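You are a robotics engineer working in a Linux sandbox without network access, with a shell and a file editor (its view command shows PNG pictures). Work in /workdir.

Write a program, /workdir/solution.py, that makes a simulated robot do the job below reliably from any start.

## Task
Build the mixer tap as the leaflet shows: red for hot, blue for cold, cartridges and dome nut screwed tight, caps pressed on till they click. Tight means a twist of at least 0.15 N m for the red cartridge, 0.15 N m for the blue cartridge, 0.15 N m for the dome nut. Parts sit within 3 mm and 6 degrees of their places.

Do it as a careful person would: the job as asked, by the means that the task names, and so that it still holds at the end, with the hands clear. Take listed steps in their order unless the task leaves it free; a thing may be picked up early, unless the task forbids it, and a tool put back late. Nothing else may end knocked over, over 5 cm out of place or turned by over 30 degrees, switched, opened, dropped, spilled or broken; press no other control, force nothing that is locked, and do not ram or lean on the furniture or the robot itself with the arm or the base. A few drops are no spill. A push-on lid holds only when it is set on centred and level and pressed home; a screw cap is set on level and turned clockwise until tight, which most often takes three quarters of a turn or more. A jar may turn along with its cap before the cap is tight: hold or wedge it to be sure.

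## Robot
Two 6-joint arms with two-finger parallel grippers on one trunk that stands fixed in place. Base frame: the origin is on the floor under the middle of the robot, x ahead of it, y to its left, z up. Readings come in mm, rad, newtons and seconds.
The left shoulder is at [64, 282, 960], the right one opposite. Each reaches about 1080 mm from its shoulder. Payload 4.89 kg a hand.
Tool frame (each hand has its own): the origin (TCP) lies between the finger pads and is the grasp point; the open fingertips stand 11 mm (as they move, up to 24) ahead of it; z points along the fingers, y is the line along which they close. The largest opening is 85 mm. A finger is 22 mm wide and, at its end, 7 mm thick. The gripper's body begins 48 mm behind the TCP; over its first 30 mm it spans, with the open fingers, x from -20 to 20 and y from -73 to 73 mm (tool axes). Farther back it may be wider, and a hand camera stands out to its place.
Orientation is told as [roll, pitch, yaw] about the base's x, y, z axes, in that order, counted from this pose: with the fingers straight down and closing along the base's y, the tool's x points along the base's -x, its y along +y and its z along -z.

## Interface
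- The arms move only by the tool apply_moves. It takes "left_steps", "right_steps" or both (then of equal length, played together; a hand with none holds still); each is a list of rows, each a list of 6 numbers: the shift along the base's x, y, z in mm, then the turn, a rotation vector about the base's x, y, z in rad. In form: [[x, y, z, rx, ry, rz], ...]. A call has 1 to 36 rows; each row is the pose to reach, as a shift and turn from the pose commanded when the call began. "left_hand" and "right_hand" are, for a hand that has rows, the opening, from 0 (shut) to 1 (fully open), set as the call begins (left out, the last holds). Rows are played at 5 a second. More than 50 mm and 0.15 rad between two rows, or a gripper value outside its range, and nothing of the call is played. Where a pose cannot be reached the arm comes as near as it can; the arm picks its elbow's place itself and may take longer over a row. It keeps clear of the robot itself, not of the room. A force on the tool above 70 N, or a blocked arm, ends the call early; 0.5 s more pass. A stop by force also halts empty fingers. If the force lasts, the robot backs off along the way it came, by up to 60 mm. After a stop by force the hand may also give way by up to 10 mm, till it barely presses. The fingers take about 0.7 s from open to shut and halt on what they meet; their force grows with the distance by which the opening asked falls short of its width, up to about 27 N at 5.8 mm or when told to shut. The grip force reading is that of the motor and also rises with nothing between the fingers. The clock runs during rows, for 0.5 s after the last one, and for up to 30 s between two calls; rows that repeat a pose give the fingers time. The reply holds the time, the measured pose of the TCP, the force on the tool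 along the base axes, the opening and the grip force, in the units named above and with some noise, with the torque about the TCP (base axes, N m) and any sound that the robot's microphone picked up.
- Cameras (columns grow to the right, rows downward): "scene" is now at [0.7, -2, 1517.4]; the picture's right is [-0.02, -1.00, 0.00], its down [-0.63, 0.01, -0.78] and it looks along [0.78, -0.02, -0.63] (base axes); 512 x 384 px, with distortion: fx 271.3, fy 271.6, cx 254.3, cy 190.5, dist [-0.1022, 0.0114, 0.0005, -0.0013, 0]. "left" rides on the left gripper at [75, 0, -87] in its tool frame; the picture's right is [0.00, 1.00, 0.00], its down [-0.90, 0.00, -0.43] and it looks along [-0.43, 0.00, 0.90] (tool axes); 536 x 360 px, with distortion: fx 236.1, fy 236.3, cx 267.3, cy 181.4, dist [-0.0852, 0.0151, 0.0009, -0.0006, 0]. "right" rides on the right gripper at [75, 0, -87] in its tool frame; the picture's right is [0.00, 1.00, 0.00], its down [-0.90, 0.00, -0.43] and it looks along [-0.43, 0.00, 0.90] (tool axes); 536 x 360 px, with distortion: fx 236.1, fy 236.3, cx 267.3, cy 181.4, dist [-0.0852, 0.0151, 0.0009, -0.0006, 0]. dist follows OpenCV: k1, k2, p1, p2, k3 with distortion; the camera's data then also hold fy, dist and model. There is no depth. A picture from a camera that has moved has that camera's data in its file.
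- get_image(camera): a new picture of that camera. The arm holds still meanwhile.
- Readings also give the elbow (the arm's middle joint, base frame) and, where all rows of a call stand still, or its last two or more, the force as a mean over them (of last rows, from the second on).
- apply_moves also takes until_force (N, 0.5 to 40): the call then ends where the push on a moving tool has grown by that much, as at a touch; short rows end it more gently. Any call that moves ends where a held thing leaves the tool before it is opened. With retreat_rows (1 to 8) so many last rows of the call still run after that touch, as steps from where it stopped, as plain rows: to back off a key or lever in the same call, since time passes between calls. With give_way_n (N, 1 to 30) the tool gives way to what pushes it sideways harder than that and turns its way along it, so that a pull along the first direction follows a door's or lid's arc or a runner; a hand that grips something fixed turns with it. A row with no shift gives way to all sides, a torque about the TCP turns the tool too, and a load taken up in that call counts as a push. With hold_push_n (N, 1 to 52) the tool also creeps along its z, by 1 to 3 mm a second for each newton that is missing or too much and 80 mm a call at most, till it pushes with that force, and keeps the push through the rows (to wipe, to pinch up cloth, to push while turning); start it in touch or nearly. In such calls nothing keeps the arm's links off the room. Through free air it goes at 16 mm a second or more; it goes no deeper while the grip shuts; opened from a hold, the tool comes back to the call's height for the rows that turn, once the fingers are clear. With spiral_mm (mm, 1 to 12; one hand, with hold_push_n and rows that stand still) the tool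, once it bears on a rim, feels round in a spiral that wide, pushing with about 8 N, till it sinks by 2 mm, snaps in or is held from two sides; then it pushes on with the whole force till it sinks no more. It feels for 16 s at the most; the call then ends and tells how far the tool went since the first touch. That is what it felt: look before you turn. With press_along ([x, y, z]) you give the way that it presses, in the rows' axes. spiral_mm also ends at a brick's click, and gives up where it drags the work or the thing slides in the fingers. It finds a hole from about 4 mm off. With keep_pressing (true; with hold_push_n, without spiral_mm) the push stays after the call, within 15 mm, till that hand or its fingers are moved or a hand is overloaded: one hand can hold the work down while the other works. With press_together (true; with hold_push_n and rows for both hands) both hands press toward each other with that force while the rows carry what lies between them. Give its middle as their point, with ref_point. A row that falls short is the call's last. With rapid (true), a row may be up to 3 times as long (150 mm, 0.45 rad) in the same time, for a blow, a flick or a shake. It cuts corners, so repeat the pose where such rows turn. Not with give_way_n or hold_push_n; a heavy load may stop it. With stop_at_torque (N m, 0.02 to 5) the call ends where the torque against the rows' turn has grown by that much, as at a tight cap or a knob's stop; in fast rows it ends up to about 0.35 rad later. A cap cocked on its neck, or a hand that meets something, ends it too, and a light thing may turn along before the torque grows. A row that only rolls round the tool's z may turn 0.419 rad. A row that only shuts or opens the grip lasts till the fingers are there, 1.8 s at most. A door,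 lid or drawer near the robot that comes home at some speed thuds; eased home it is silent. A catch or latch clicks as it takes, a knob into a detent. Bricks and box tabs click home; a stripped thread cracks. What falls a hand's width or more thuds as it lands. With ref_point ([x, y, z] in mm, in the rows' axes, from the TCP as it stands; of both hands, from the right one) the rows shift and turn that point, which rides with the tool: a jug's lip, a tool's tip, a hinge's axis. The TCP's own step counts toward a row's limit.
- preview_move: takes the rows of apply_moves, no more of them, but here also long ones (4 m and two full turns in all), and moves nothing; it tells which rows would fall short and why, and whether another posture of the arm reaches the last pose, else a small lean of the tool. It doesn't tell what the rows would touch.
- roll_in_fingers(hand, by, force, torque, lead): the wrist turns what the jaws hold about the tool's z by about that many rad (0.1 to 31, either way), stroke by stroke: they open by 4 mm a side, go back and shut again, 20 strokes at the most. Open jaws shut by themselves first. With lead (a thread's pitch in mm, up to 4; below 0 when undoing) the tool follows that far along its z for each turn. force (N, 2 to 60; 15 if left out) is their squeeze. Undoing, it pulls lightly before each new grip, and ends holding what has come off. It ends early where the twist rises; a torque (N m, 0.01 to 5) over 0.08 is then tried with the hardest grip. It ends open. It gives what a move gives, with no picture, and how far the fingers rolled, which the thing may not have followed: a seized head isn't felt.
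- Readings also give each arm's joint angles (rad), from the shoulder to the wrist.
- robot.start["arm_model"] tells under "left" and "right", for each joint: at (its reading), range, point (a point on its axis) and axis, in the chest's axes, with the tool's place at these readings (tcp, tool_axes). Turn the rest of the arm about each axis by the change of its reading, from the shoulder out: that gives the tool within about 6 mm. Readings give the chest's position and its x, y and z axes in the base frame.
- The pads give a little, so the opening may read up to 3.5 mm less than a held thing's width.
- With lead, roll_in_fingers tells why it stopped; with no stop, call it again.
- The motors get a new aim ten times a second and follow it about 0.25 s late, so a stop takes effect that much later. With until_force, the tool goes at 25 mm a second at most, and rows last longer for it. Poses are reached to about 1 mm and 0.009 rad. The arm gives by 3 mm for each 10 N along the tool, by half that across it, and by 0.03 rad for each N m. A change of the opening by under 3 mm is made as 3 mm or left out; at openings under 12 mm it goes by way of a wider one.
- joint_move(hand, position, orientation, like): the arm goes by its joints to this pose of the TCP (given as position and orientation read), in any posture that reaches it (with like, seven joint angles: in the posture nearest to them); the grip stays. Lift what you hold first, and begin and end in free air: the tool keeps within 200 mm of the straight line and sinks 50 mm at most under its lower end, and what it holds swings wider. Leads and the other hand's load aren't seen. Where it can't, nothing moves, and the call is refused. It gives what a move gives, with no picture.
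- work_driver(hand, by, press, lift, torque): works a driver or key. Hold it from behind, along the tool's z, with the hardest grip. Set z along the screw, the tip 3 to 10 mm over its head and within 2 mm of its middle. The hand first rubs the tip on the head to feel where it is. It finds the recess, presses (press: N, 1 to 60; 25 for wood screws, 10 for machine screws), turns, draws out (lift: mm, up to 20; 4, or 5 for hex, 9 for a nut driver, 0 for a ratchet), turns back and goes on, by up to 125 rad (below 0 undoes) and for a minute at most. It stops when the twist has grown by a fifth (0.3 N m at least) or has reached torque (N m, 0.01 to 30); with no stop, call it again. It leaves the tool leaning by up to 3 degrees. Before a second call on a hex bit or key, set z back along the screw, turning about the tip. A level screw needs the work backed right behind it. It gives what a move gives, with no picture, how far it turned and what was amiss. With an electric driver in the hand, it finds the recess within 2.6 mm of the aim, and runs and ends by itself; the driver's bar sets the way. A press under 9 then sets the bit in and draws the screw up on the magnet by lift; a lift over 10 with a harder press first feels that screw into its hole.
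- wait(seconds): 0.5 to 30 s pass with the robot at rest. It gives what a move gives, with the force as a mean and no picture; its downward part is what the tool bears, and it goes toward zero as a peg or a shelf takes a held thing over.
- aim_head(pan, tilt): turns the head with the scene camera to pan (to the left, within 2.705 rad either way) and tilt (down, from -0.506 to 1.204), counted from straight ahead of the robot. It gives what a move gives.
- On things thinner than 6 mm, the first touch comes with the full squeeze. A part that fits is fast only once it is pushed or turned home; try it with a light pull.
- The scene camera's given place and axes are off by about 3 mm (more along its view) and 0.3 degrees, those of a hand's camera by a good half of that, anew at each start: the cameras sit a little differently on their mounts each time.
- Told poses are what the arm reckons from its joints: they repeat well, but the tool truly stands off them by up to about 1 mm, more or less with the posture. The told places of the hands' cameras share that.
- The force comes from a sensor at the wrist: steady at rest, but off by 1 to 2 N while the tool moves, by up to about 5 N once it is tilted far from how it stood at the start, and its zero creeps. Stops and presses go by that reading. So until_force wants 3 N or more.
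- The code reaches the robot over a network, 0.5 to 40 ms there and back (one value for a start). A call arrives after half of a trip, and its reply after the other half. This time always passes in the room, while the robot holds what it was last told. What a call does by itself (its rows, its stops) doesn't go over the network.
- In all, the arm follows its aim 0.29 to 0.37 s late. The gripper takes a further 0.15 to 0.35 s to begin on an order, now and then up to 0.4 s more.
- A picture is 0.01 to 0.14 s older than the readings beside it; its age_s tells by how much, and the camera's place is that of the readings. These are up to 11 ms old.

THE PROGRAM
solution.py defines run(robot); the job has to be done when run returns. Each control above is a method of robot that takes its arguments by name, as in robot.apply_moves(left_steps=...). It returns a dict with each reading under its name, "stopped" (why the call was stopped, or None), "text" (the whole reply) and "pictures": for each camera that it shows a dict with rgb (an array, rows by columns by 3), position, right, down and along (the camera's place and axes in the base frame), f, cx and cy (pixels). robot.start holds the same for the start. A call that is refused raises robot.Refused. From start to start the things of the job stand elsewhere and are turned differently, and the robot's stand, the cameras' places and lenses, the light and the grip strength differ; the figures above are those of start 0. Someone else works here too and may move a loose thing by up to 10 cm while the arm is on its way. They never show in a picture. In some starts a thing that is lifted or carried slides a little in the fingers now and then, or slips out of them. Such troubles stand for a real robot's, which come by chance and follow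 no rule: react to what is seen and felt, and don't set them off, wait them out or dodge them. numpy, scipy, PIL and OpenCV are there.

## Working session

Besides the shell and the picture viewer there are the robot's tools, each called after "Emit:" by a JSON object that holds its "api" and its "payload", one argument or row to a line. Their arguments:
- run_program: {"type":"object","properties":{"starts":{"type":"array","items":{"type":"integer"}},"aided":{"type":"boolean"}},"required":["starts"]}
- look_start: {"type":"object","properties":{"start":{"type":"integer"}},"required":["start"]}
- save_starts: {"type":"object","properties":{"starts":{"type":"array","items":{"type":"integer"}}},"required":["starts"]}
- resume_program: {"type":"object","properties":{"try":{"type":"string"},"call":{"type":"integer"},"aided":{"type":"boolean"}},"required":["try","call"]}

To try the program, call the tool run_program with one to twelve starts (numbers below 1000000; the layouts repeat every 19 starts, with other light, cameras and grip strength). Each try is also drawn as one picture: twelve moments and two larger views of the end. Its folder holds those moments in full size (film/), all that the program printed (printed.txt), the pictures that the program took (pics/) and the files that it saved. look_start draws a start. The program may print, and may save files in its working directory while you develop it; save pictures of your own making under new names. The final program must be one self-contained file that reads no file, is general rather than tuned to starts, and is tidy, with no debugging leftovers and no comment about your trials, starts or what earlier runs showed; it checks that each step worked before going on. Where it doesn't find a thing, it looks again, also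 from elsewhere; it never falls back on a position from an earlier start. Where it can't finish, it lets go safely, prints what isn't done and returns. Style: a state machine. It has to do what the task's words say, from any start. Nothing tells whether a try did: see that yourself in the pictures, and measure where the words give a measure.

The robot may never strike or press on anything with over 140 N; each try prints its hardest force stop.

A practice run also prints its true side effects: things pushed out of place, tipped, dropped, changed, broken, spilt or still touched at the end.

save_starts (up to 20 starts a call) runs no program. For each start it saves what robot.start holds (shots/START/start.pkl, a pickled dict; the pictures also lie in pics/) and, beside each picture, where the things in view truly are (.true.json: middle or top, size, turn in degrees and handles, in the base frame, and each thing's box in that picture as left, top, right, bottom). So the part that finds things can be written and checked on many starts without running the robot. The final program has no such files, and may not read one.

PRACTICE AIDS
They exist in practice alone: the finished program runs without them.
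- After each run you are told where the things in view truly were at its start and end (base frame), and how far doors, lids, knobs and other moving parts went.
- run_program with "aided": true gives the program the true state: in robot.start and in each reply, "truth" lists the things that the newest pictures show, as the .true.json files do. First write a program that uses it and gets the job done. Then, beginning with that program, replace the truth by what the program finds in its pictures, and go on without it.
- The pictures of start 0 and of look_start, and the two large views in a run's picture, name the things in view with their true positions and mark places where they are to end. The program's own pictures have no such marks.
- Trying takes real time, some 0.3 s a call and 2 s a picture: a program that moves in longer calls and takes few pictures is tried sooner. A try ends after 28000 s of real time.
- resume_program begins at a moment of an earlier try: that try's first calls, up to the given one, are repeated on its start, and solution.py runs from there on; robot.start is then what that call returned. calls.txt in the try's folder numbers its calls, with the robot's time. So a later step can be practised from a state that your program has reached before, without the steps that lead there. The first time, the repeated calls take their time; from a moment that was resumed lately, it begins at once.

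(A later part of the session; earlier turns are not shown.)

```bash
cd /workdir; ls; wc -l src/*; cat build.sh; cat src/a_model.py
```

```text
__pycache__
ba.py
ba2.py
build.sh
chk.py
core.py
cstat.py
ds.py
exp_head.py
geo.py
ld.py
lg.py
lib0.py
mos.py
pics
pj.py
plan19.py
reach.py
rect.py
rims.py
runs
shots
slides.py
solution.py
src
src_v1
start0
sub.py
sum.py
t_bore.py
t_coarse.py
t_fine.py
t_hand.py
t_mask.py
t_parts.py
tr8.py
  211 src/a_model.py
  177 src/b_arm.py
  148 src/c_see.py
  129 src/d_plan.py
  229 src/e_parts.py
  548 src/f_job.py
   68 src/z_dev.py
 1510 total
#!/bin/bash
# build.sh final | dev [FIRST] [hookfile]
cd /workdir/src
if [ "$1" = final ]; then cat [a-y]_*.py > ../solution.py
else (cat [a-y]_*.py; echo "CALL0 = 0; FIRST = ${2:-0}"; cat z_dev.py; [ -n "$3" ] && cat ../$3) > ../solution.py; fi
python -m py_compile ../solution.py
"""Assembles a mixer tap with two arms.

Lengths are in mm and angles in rad. x and y are those of the base frame; heights count from the worktop.
"""
import math
from collections import namedtuple
from dataclasses import dataclass, replace
from enum import Enum, auto

import cv2
import numpy as np
from scipy import ndimage
from scipy.optimize import least_squares
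from scipy.spatial.transform import Rotation

# ---------------------------------------------------------------- the tap

TRAY_FLOOR = 4.0
PLATE_TOP = 12.0
PLATE_LENGTH, PLATE_DEPTH, PLATE_MIDDLE = 210.0, 150.0, 34.5
DOT_HEIGHT = 12.4
DOT_SIZE = 22.0
DOT_TO_AXIS = 53.1
HOT, POST, COLD = -75.0, 0.0, 75.0
THREAD_LEAD = 1.5 / (2 * math.pi)
TUBE_RADIUS, TUBE_SLOPE = 8.5, 0.52


@dataclass(frozen=True, eq=False)
class Kind:
    """A sort of part. Its heights count from its foot."""
    name: str
    width: float            # between the fingers
    grip: float             # height of the fingertips
    columns: tuple          # the room it takes, as (offset along its heading, radius, top)
    gauge: tuple            # when it is home, fingers that open this wide meet something at this height
    rest: float = TRAY_FLOOR
    faces: int = 0          # ways round in which it can be gripped; 0 for any
    squeeze: float = 0.0    # the opening asked for to hold it
    short: float = 0.0      # how far above its seat the hand stops, to let go, screw or press
    thin: bool = False
    threaded: bool = False

    @property
    def height(self):
        return max(top for offset, _, top in self.columns if offset == 0)


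SEAL = Kind("rubber seal", 19, 2.5, ((0, 10, 8),), (0, 16), squeeze=16, short=13.5, thin=True)
RED_CARTRIDGE = Kind("red cartridge", 26, 10.0, ((0, 15, 19), (0, 11, 29), (0, 4, 65)), (14, 29),
                     faces=6, short=5, threaded=True)
BLUE_CARTRIDGE = replace(RED_CARTRIDGE, name="blue cartridge")
COVER = Kind("chrome cover", 44, 8.0, ((0, 22, 28),), (15, 28))
HANDLE = Kind("tap handle", 46, 5.0, ((0, 23, 22),), (15, 22), faces=8)
RED_CAP = Kind("red handle cap", 19, 3.5, ((0, 10, 13),), (0, 13), short=1.5, thin=True)
BLUE_CAP = replace(RED_CAP, name="blue handle cap")
RING = Kind("glide ring", 35, -1.0, ((0, 18, 5),), (26, 5), rest=12, short=1, thin=True)
SPOUT = Kind("swivel spout", 35, 28.5, ((0, 18, 36), *((d, 10, min(70, 15 + d / 2)) for d in range(25, 150, 12))),
             (26, 36), faces=2)
NUT = Kind("dome nut", 33, 4.0, ((0, 17, 22),), (0, 22), short=10, threaded=True)
CAPS = (RED_CAP, BLUE_CAP)

# One step of the leaflet: where along the body the part goes, and its foot's height at first touch and when home.
Step = namedtuple("Step", "kind place mouth seat")
LEAFLET = (
    Step(SEAL, HOT, 50, 34), Step(SEAL, COLD, 50, 34),
    Step(RED_CARTRIDGE, HOT, 50, 43.5), Step(BLUE_CARTRIDGE, COLD, 50, 43.5),
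    Step(COVER, HOT, 108, 50), Step(COVER, COLD, 108, 50),
    Step(HANDLE, HOT, 108, 78), Step(HANDLE, COLD, 108, 78),
    Step(RED_CAP, HOT, 108, 101), Step(BLUE_CAP, COLD, 108, 101),
    Step(RING, POST, 105, 46), Step(SPOUT, POST, 105, 51), Step(RING, POST, 105, 87),
    Step(NUT, POST, 105, 92),
)
BODY_COLUMNS = ((HOT, 25, 50), (COLD, 25, 50), (-40, 18, 30), (40, 18, 30),
                (POST, 18, 46), (POST, 10, 92), (POST, 4, 105))

# ---------------------------------------------------------------- geometry

UP = np.array([0.0, 0.0, 1.0])


def wrap(angle, period=2 * math.pi):
    return (angle + period / 2) % period - period / 2


def heading(angle):
    return np.array([math.cos(angle), math.sin(angle), 0.0])


def at_height(point, height):
    return np.array([point[0], point[1], height], float)


def apart(a, b):
    return math.hypot(a[0] - b[0], a[1] - b[1])


@dataclass(eq=False)
class Part:
    kind: Kind
    foot: np.ndarray
    yaw: float = 0.0
    score: float = 0.0

    def columns(self):
        return [(*(self.foot + offset * heading(self.yaw))[:2], radius, self.foot[2] + top)
                for offset, radius, top in self.kind.columns]


class Body(namedtuple("Body", "x y yaw")):
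    """The middle post's place, and the way from the hot side to the cold side."""

    def point(self, along, height, front=0.0):
        return at_height(self, height) + along * heading(self.yaw) + front * heading(self.front)

    @property
    def front(self):
        return self.yaw - math.pi / 2

    def underlies(self, point):
        offset = at_height(point, 0) - self.point(POST, 0, PLATE_MIDDLE)
        return abs(offset @ heading(self.yaw)) < PLATE_LENGTH / 2 and abs(offset @ heading(self.front)) < PLATE_DEPTH / 2

    def dots(self):
        return np.array([self.point(side, DOT_HEIGHT, DOT_TO_AXIS) for side in (HOT, COLD)])

    def columns(self):
        return [(*self.point(along, 0)[:2], radius, top) for along, radius, top in BODY_COLUMNS]


class Pose(namedtuple("Pose", "at yaw tilt")):
    """A tool pose. The fingers close along a level line and lean by tilt towards the heading yaw."""

    @property
    def axes(self):
        c, s, ct, st = math.cos(self.yaw), math.sin(self.yaw), math.cos(self.tilt), math.sin(self.tilt)
        return np.array([[-c * ct, -s, c * st], [-s * ct, c, s * st], [-st, 0.0, -ct]])

    def raised(self, by):
        return self._replace(at=self.at + by * UP)

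    def level_with(self, height):
        return self._replace(at=at_height(self.at, height))


def holding(foot, hold, yaw, tilt):
    """The pose that brings the point hold, given in the tool's axes, to foot."""
    return Pose(foot - Pose(None, yaw, tilt).axes @ hold, yaw, tilt)

# ---------------------------------------------------------------- the hand's shape


FINGER_HALF_WIDTH = 11.0
CAMERA_AT = np.array([75.0, 0.0, -87.0])
CAMERA_AXES = np.array([[0.0, 1.0, 0.0], [-0.903, 0.0, -0.43], [-0.43, 0.0, 0.903]]).T


def tip_length(opening):
    """How far the fingertips stand ahead of the TCP."""
    return math.sqrt(57.15 ** 2 - (opening / 2 - 4.9) ** 2) - 33.0


def tip_edge(opening, tilt):
    """The middle of the fingertips' lowest edge, in the tool's axes."""
    return np.array([FINGER_HALF_WIDTH * np.sign(tilt), 0.0, tip_length(opening)])


def finger_points(opening):
    inner, tip = opening / 2, tip_length(opening)
    knuckle = max(inner + 30, 62)
    outline = ((11, inner, 0), (11, inner + 7, 0), (11, inner + 7, 10), (11, inner + 7, 20), (11, inner + 8, 30),
               (15, inner + 18, 40), (18, inner + 30, 50), (20, (inner + 30 + knuckle) / 2, 62), (20, knuckle, 75))
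    return np.array([(across * x, side * y, tip - back) for x, y, back in outline
                     for side in (-1, 1) for across in (-1, -0.5, 0, 0.5, 1)])


def hand_points(opening):
    """Points on the outside of the fingers, the gripper's body and the camera, in the tool's axes."""
    palm = [(x, y, -48) for x in (-20, 0, 20) for y in range(-40, 41, 10)]
    wrist = [40 * heading(a) - 78 * UP for a in np.arange(0, 2 * math.pi, 0.3)]
    camera = [CAMERA_AT + (x, y, z) for x in (-20, -10, 0, 10, 20) for y in (-20, -10, 0, 10, 20) for z in (16, -20)]
    return np.vstack([finger_points(opening), palm, wrist, camera])


def hand_pieces(opening):
    """Convex pieces that cover the hand in its own camera's picture."""
    inner, tip = opening / 2 - 1, tip_length(opening) + 1
    finger = ((inner, tip), (inner + 9, tip), (inner + 15, tip - 32), (inner, tip - 32))
    link = ((inner, tip - 30), (inner + 25, tip - 32), (56, -58), (max(inner - 10, 0), -58))
    palm = ((0, -52), (40, -52), (40, -70), (0, -70))
    return [np.array([(x, side * y, z) for y, z in outline for x in (-12, 12)])
            for outline in (finger, link, palm) for side in (-1, 1)]


def nominal_hold(kind, tilt):
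    """Where a part's foot lies in the tool's axes when it is gripped as it should be."""
    lean = math.sin(tilt)
    across = (0.0 if kind is SPOUT else 14.0 if kind.thin else -6.0) * lean
    corner = kind.grip - 3.0 * abs(lean)
    under_tips = kind.grip if kind is SPOUT else corner + FINGER_HALF_WIDTH * abs(lean) - across * lean
    return np.array([across, 0.0, tip_length(kind.width)]) - under_tips * Pose(None, 0.0, tilt).axes[2]


def clearance(pose, points, columns):
    """The least gap between points that ride with the tool and some upright columns."""
    if not len(columns):
        return math.inf
    world = (pose.at + points @ pose.axes.T)[:, None]
    columns = np.asarray(columns)
    beside = np.hypot(world[..., 0] - columns[:, 0], world[..., 1] - columns[:, 1]) - columns[:, 2]
    return np.maximum(beside, world[..., 2] - columns[:, 3]).min()
```

```bash
cd /workdir; cat src/b_arm.py; cat src/d_plan.py; cat src/z_dev.py
```

```text
# ---------------------------------------------------------------- moving an arm


ROLL_LIMIT = 2.95
SPARE_REACH = 5.0
USUAL_WORKTOP = 860.0
STILL = np.zeros(6)


class Trouble(Exception):
    """Something kept a state from doing its work."""


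class Slipped(Trouble):
    """What the fingers held has left them."""


class Arm:
    def __init__(self, robot, side):
        self.robot, self.side = robot, side
        self.sign = 1.0 if side == "left" else -1.0
        self.reading = robot.start
        self.worktop = USUAL_WORKTOP
        self.mount = np.zeros(6)
        self.calibrated = self.parked = self.snapped = False
        self.aim_at, self.aim_axes, self.samples = self.position, self.axes, 0

    def set_worktop(self, height):
        self.aim_at = self.aim_at + (self.worktop - height) * UP
        self.worktop = height

    @property
    def position(self):
        return np.array(self.reading[self.side + "_position"], float) - self.worktop * UP

    @property
    def axes(self):
        return Rotation.from_euler("xyz", self.reading[self.side + "_orientation"]).as_matrix() * (-1, 1, -1)

    @property
    def pose(self):
        axes = self.axes
        return Pose(self.position, math.atan2(-axes[0, 1], axes[1, 1]), math.atan2(-axes[2, 0], -axes[2, 2]))

    @property
    def opening(self):
        return self.reading[self.side + "_grip_width"]

    @property
    def force(self):
        return np.array(self.reading[self.side + "_ft_force"], float)

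    def twist_about(self, point):
        """The torque on the tool about the upright line through a point."""
        return self.reading[self.side + "_wrist_torque"][2] + np.cross(self.position - point, self.force)[2] / 1000

    def posture(self, pose):
        """The reach to spare, the wrist's roll and the arm's bearing at a pose."""
        axes = pose.axes
        x, y, z = pose.at - 242.0 * axes[:, 2] - (60.0, 420.0 * self.sign, 960.0 - self.worktop)
        bearing = math.atan2(y, x) + math.asin(134.0 * self.sign / max(math.hypot(x, y), 140.0))
        c, s = math.cos(bearing), math.sin(bearing)
        link = np.array([-axes[2, 2] * c, -axes[2, 2] * s, axes[0, 2] * c + axes[1, 2] * s])
        link /= math.sqrt(link @ link)
        spare = 816.5 - math.hypot((x - 100 * link[0]) * c + (y - 100 * link[1]) * s, z - 100 * link[2])
        return spare, math.atan2(-link @ axes[:, 1], -link @ axes[:, 0]), bearing

    def reaches(self, *poses):
        return all(spare >= SPARE_REACH and abs(roll) <= ROLL_LIMIT for spare, roll, _ in map(self.posture, poses))

    def unwound(self, pose):
        """The pose's yaw, counted so that the way between two such yaws stays within the wrist's range."""
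        _, roll, bearing = self.posture(pose)
        return bearing + roll + wrap(pose.yaw - bearing - roll)

    def drawn_in(self, pose):
        """The pose, brought nearer to the shoulder as far as the reach demands."""
        for _ in range(4):
            spare, _, bearing = self.posture(pose)
            if spare < SPARE_REACH - 1:
                pose = pose._replace(at=pose.at + (spare - SPARE_REACH + 1) * heading(bearing))
        return pose

    def play(self, rows, opening=None, **options):
        """Plays rows, and tells whether they were stopped."""
        if opening is not None:
            options[self.side + "_hand"] = min(opening / 85.0, 1.0)
        self.reading = self.robot.apply_moves(**{self.side + "_steps": [list(map(float, r)) for r in rows]}, **options)
        self.parked = False
        self.snapped = self.snapped or "snap" in self.reading["text"]
        stopped = self.reading["stopped"] or ""
        if stopped or "hold_push_n" in options:
            self.aim_at, self.aim_axes, self.samples = self.position, self.axes, 0
        else:
            self.aim_at = self.aim_at + rows[-1][:3]
            self.aim_axes = Rotation.from_rotvec(rows[-1][3:]).as_matrix() @ self.aim_axes
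        if "left the tool" in stopped:
            raise Slipped("it slipped out of the fingers")
        return bool(stopped)

    def settle(self):
        """Takes a reading in free air into the belief of where the present command puts the tool."""
        self.samples = min(self.samples + 1, 5)
        self.aim_at = self.aim_at + (self.position - self.aim_at) / self.samples
        error = Rotation.from_matrix(self.axes @ self.aim_axes.T).as_rotvec()
        self.aim_axes = Rotation.from_rotvec(error / self.samples).as_matrix() @ self.aim_axes

    def follow(self, path, stride=45.0, turn=0.14, **options):
        """Goes along a finely drawn path of poses, and tells whether it was stopped."""
        places = np.array([pose.at for pose in path])
        axes = np.array([pose.axes for pose in path])
        done = 0
        while done < len(path):
            turns = Rotation.from_matrix(axes[done:] @ self.aim_axes.T).as_rotvec()
            shifts = np.hstack([places[done:] - self.aim_at, turns])
            rows, last = [], STILL
            for row, ahead in zip(shifts, [*shifts[1:], None]):
                done += 1
                if (ahead is None or np.linalg.norm((ahead - last)[:3]) > stride
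                        or np.linalg.norm((ahead - last)[3:]) > turn):
                    rows.append(row)
                    last = row
                    if len(rows) == 35 or np.linalg.norm(row[3:]) > 2.9:
                        break
            if self.play(rows + rows[-1:] * (done == len(path)), **options):
                return True
        return False

    def go(self, *goals, **options):
        """Goes straight from goal to goal, and tells whether it was stopped."""
        path, start = [], self.pose._replace(at=self.aim_at)
        for goal in goals:
            yaws = self.unwound(start), self.unwound(goal)
            count = int(np.linalg.norm(goal.at - start.at) * 4 / options.get("stride", 12)
                        + 40 * (abs(yaws[1] - yaws[0]) + abs(goal.tilt - start.tilt))) + 1
            path += [self.drawn_in(Pose(start.at + share * (goal.at - start.at), yaws[0] + share * (yaws[1] - yaws[0]),
                                        start.tilt + share * (goal.tilt - start.tilt)))
                     for share in np.arange(1, count + 1) / count]
            start = goal
        return self.follow(path, **options)

    def travel(self, *goals, **options):
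        """Goes through what should be free air."""
        for _ in range(2):
            if self.go(*goals, **options):
                break
            self.settle()
            if np.linalg.norm(self.position - self.drawn_in(goals[-1]).at) < 4:
                return
            goals, self.samples = goals[-1:], 0
            self.settle()
        raise Trouble(f"the {self.side} hand did not get where it was sent")

    def feel(self, goal, stride, force):
        """Goes gently to a goal, and tells whether it met something on the way."""
        return self.go(goal, stride=stride, until_force=force)

    def feel_round(self):
        """Bears down and feels in a small spiral for the way in."""
        free = self.force[2]
        self.play([STILL] * 4, hold_push_n=10, spiral_mm=4, press_along=[0, 0, -1])
        if self.force[2] - free > 3:
            self.play([np.r_[0.5 * (self.force[2] - free) * UP, 0, 0, 0]])
            self.aim_at = self.position

    def set_fingers(self, opening):
        self.play([STILL], opening)

    def park(self):
        if not self.parked:
            rest = Pose(np.array([450.0, 420.0 * self.sign, 260.0]), 0.0, 0.0)
            self.travel(self.pose.level_with(max(self.position[2], 190.0)), rest)
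            self.parked = True

    def look(self):
        return View(self.robot.get_image(camera=self.side)["pictures"][self.side], self.worktop, self.mount)

# ---------------------------------------------------------------- choosing poses


TILTS = np.radians([0] + [sign * size for size in (5, 10, 14, 18, 22, 26, 30, 35) for sign in (1, -1)])
ANY_YAW = np.radians(np.arange(-180, 180, 10))
FINGER_ROOM = 16.0
LEAST_GAP = 3.0

Grasp = namedtuple("Grasp", "cost arm part pose")
Strokes = namedtuple("Strokes", "cost arm tilt first last")


def grip_yaws(kind, yaw):
    if not kind.faces:
        return ANY_YAW
    across_flats = 0.0 if kind is HANDLE else math.pi / 2
    return yaw + across_flats + 2 * math.pi * np.arange(kind.faces) / kind.faces


def pose_cost(arm, pose, points, columns, rise):
    """How awkward it is to come down to a pose from rise above it; infinite where that can't be done."""
    if not arm.reaches(pose, pose.raised(rise)):
        return math.inf
    gap = clearance(pose, points, columns)
    if gap < LEAST_GAP:
        return math.inf
    return 0.6 * max(0.0, 12.0 - gap) + 0.7 * abs(arm.posture(pose)[1])


def best_pose(arm, width, foot, hold, yaws, tilt, columns, rise):
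    """The cost and the pose of the handiest of some ways to hold a part at foot."""
    points = hand_points(width + FINGER_ROOM)
    poses = [holding(foot, hold, yaw, tilt) for yaw in yaws]
    return min(((pose_cost(arm, pose, points, columns, rise), pose) for pose in poses), key=lambda pair: pair[0])


def touching_pose(arm, spot, opening, yaws, columns):
    """The most upright pose that brings the fingertips to a spot."""
    for tilt in TILTS:
        cost, pose = best_pose(arm, opening, spot, tip_edge(opening, tilt), yaws, tilt, columns, max(120 - spot[2], 20))
        if cost < math.inf:
            return pose
    raise Trouble(f"the {arm.side} hand can't reach there")


def placing_yaws(kind, body, turned):
    """The tool's yaws at which a part, held turned by so much from the tool, sits the right way round."""
    if kind is SPOUT:
        return [body.front - turned]
    return grip_yaws(kind, body.yaw - turned) if kind is HANDLE else ANY_YAW


def plan_grasp(arms, part, body, target, columns, clear):
    """The best way to take a part so that the same grip can bring it to target."""
    kind, best = part.kind, Grasp(math.inf, None, part, None)
    around = [column for column in columns if apart(column, target) > 5]
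    yaws = grip_yaws(kind, part.yaw)
    for tilt in TILTS:
        hold = nominal_hold(kind, tilt)
        for arm in arms:
            for choice in (yaws[:, None] if kind is SPOUT else [yaws]):
                cost = 30 * abs(tilt)
                if cost < best.cost:
                    taking, pose = best_pose(arm, kind.width, part.foot, hold, choice, tilt, columns, 80.0)
                    placing, _ = best_pose(arm, kind.width, target, hold, placing_yaws(kind, body, part.yaw - pose.yaw),
                                           tilt, around, clear - target[2])
                    if cost + taking + placing < best.cost:
                        best = Grasp(cost + taking + placing, arm, part, pose)
    return best


def stroke_end(arm, kind, foot, hold, yaw, tilt, columns, way):
    """How far round, one way or the other, the hand can swing about a part from a yaw."""
    points = hand_points(kind.width + FINGER_ROOM)
    while True:
        pose = holding(foot, hold, yaw + 0.05 * way, tilt)
        if pose_cost(arm, pose, points, columns, 10.0) == math.inf:
            return yaw
        yaw = pose.yaw


def plan_strokes(arms, holder, kind, foot, columns):
    """The arm, tilt and range of yaws with which a part is screwed home in few strokes."""
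    best = Strokes(math.inf, None, 0.0, 0.0, 0.0)
    for tilt in TILTS[TILTS >= 0]:
        hold = nominal_hold(kind, tilt)
        for arm in arms:
            cost, pose = best_pose(arm, kind.width, foot, hold, ANY_YAW, tilt, columns, 25.0)
            if cost < math.inf:
                first, last = (stroke_end(arm, kind, foot, hold, arm.unwound(pose), tilt, columns, way) for way in (1, -1))
                if first - last > math.pi / 3:
                    cost = kind.short / THREAD_LEAD / (first - last - 0.5) + 40 * tilt + 4 * (arm is not holder)
                    best = min(best, Strokes(cost, arm, tilt, first, last), key=lambda strokes: strokes.cost)
    return best


def sees_dots(pose, body, riding, columns):
    """Whether neither the hand, its load nor the tap would hide the plate's dots from the hand's camera."""
    rims = np.array([dot + 15 * heading(a) for dot in body.dots() for a in np.arange(0, 6.2, 0.5)])
    eye = pose.at + pose.axes @ CAMERA_AT
    rays = (rims - eye) @ pose.axes @ CAMERA_AXES
    slopes = rays[:, :2] / rays[:, 2:]
    if np.abs(slopes[:, 0]).max() > 0.95 or slopes[:, 1].min() < -0.68 or slopes[:, 1].max() > 0.3:
        return False
    near = (riding - CAMERA_AT) @ CAMERA_AXES
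    near = near[near[:, 2] > 20]
    if np.linalg.norm(slopes[:, None] - near[:, :2] / near[:, 2:], axis=-1).min() < 0.08:
        return False
    line = (rims + np.linspace(0, 0.6, 25)[:, None, None] * (eye - rims)).reshape(-1, 3)
    return clearance(pose, (line - pose.at) @ pose.axes, columns) > 0


def dot_lookouts(arm, near, body, riding, columns, swings):
    """Poses from which the hand's camera sees both dots, those most like near first. None lies far behind the tap."""
    ticks = np.arange(-160, 161, 20)
    shifts = sorted(((dx, dy, swing) for dx in ticks for dy in ticks for swing in swings),
                    key=lambda shift: math.hypot(*shift[:2]) + 120 * abs(shift[2]))
    for dx, dy, swing in shifts:
        pose = Pose(near.at + (dx, dy, 0), near.yaw + swing, near.tilt)
        farthest = max(pose.at[0], (pose.at + pose.axes @ CAMERA_AT)[0])
        if farthest < body.x + 120 and arm.reaches(pose) and sees_dots(pose, body, riding, columns):
            yield pose


def overhead(arm, point, height, swing=0.0):
    """A pose from which the hand's camera has a clear look down on a point."""
    yaw = arm.posture(Pose(at_height(point, height), 0.0, 0.0))[2] - 0.16 * arm.sign + swing
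    return Pose(at_height(point, height) + 30 * heading(yaw), yaw, 0.0)

# ================= dev
import json, pickle, time
KINDS = {k.name: k for k in (SEAL, RED_CARTRIDGE, BLUE_CARTRIDGE, COVER, HANDLE, RED_CAP, BLUE_CAP, RING, SPOUT, NUT)}
LOG = []; PICS = {}; CUR = {}; SUM = {'seat': [], 'gauge': [], 'w': [], 'spiral': [], 'other': []}
class Spy:
    def __init__(s, robot):
        s.r = robot; s.start = robot.start; s.Refused = robot.Refused; s.n = CALL0; s.last = {}
    def get_image(s, camera):
        r = s.r.get_image(camera=camera); s.n += 1
        job = CUR['job']; arm = job.arm
        PICS[len(PICS)] = dict(camera=camera, truth=r.get('truth'), mount=arm.mount.tolist(), worktop=arm.worktop, state=CUR.get('state'),
            done=job.done, at=arm.position.tolist(), axes=arm.axes.tolist(), w=arm.opening, hold=None if job.hold is None else list(job.hold), turned=job.turned,
            body=None if job.body is None else list(job.body), loose=[(p.kind.name, list(p.foot), p.yaw, float(p.score)) for p in job.loose])
        msg = ''
        if r.get('truth'):
            c = [t for t in r['truth'] if t['name'] == job.kind.name]
            if c:
                t = min(c, key=lambda t: apart(t['centre'], arm.position))
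                rel = (np.array(t['centre']) - arm.position - arm.worktop * UP) @ arm.axes
                msg = f"{t['name']} {t['centre']} yaw {t.get('yaw')} tilt {t.get('tilt')} rel {rel.round(1)}"
        LOG.append(f"{s.n} pic #{len(PICS) - 1} {msg}")
        return r
    def __getattr__(s, name):
        def call(**kw):
            r = getattr(s.r, name)(**kw); s.n += 1
            h = 'left' if 'left_steps' in kw else 'right'
            rows = kw.get(h + '_steps', [[]])
            opts = {k: (round(float(v), 2) if isinstance(v, float) else v) for k, v in kw.items() if not k.endswith('_steps') and k != 'press_along'}
            extra = [l[:150] for l in r['text'].split('\n') if not l.startswith(('stopped', 'left_', 'right_', 't:', 'chest', 'head', 'left joints', 'right joints'))]
            LOG.append(f"{s.n} t{r['t']} {h[0]} {len(rows)}r {np.round(rows[-1], 1).tolist()} {opts or ''} > {r[h + '_position']} {r[h + '_orientation']} F{r[h + '_ft_force']} T{r[h + '_wrist_torque']} w{r[h + '_grip_width']} {(r['stopped'] or '')[:90]} {extra or ''}")
            if 'spiral_mm' in kw: SUM['spiral'].append(CUR['job'].done)
            return r
        return call
_print = print
def print(*a):
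    _print(*a); LOG.append('# ' + ' '.join(map(str, a)))
def _wrap_state(name):
    f = getattr(Job, name)
    def g(self):
        CUR['state'] = name
        LOG.append(f"== {name} {self.done} {self.kind.name}")
        if name in ('choose', 'search'): pickle.dump(dict(n=self.robot.n, body=tuple(self.body), done=self.done, stands=self.stands, trays=self.trays, last_seen=self.last_seen, loose=[(p.kind.name, p.foot, p.yaw, p.score) for p in self.loose], arms=[(a.mount, a.worktop) for a in self.arms]), open(f'state_{self.robot.n}.pkl', 'wb'))
        if name == 'seat': SUM['seat'].append(round(float(self.foot[2] - self.target[2]), 1)); LOG.append(f"   {(self.foot - self.target).round(1)}")
        r = f(self)
        if name == 'survey': LOG.append(f"   {[(a.mount.round(1).tolist(), round(a.worktop, 2)) for a in self.arms]} {np.round(self.body, 2)}"); SUM['other'].append(len(self.loose))
        if name in ('survey', 'search'): LOG.append('   ' + str([(p.kind.name[:8], p.foot.round().tolist(), round(float(p.score), 2)) for p in self.loose]))
        if name == 'grip': SUM['w'].append(self.arm.opening)
        if name == 'approach' and r is State.GRIP: LOG.append(f"   {self.arm.side} yaw {self.grasp.pose.yaw:.2f} tilt {math.degrees(self.grasp.pose.tilt):.0f} foot {self.grasp.part.foot.round(1)} {self.grasp.part.score:.2f}")
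        return r
    setattr(Job, name, g)
for _s in State:
    if _s is not State.END: _wrap_state(_s.name.lower())
_touch, _head = Job.touch, Job.spout_heading
def touch(self, *a):
    e = _touch(self, *a); SUM['gauge'].append(round(float(e), 1)); LOG.append(f"   gauge {e:.1f}"); return e
def head(self):
    r = _head(self); SUM['other'].append(round(math.degrees(wrap(r[1] - self.body.front)), 1)); return r
Job.touch, Job.spout_heading = touch, head
def run(robot):
    job = CUR['job'] = Job(Spy(robot))
    job.done = FIRST
    try:
        hook(job)
        job.run()
    finally:
        open('log.txt', 'w').write('\n'.join(LOG)); json.dump(PICS, open('pics.json', 'w')); json.dump(SUM, open('sum.json', 'w'))
def hook(job): pass
```

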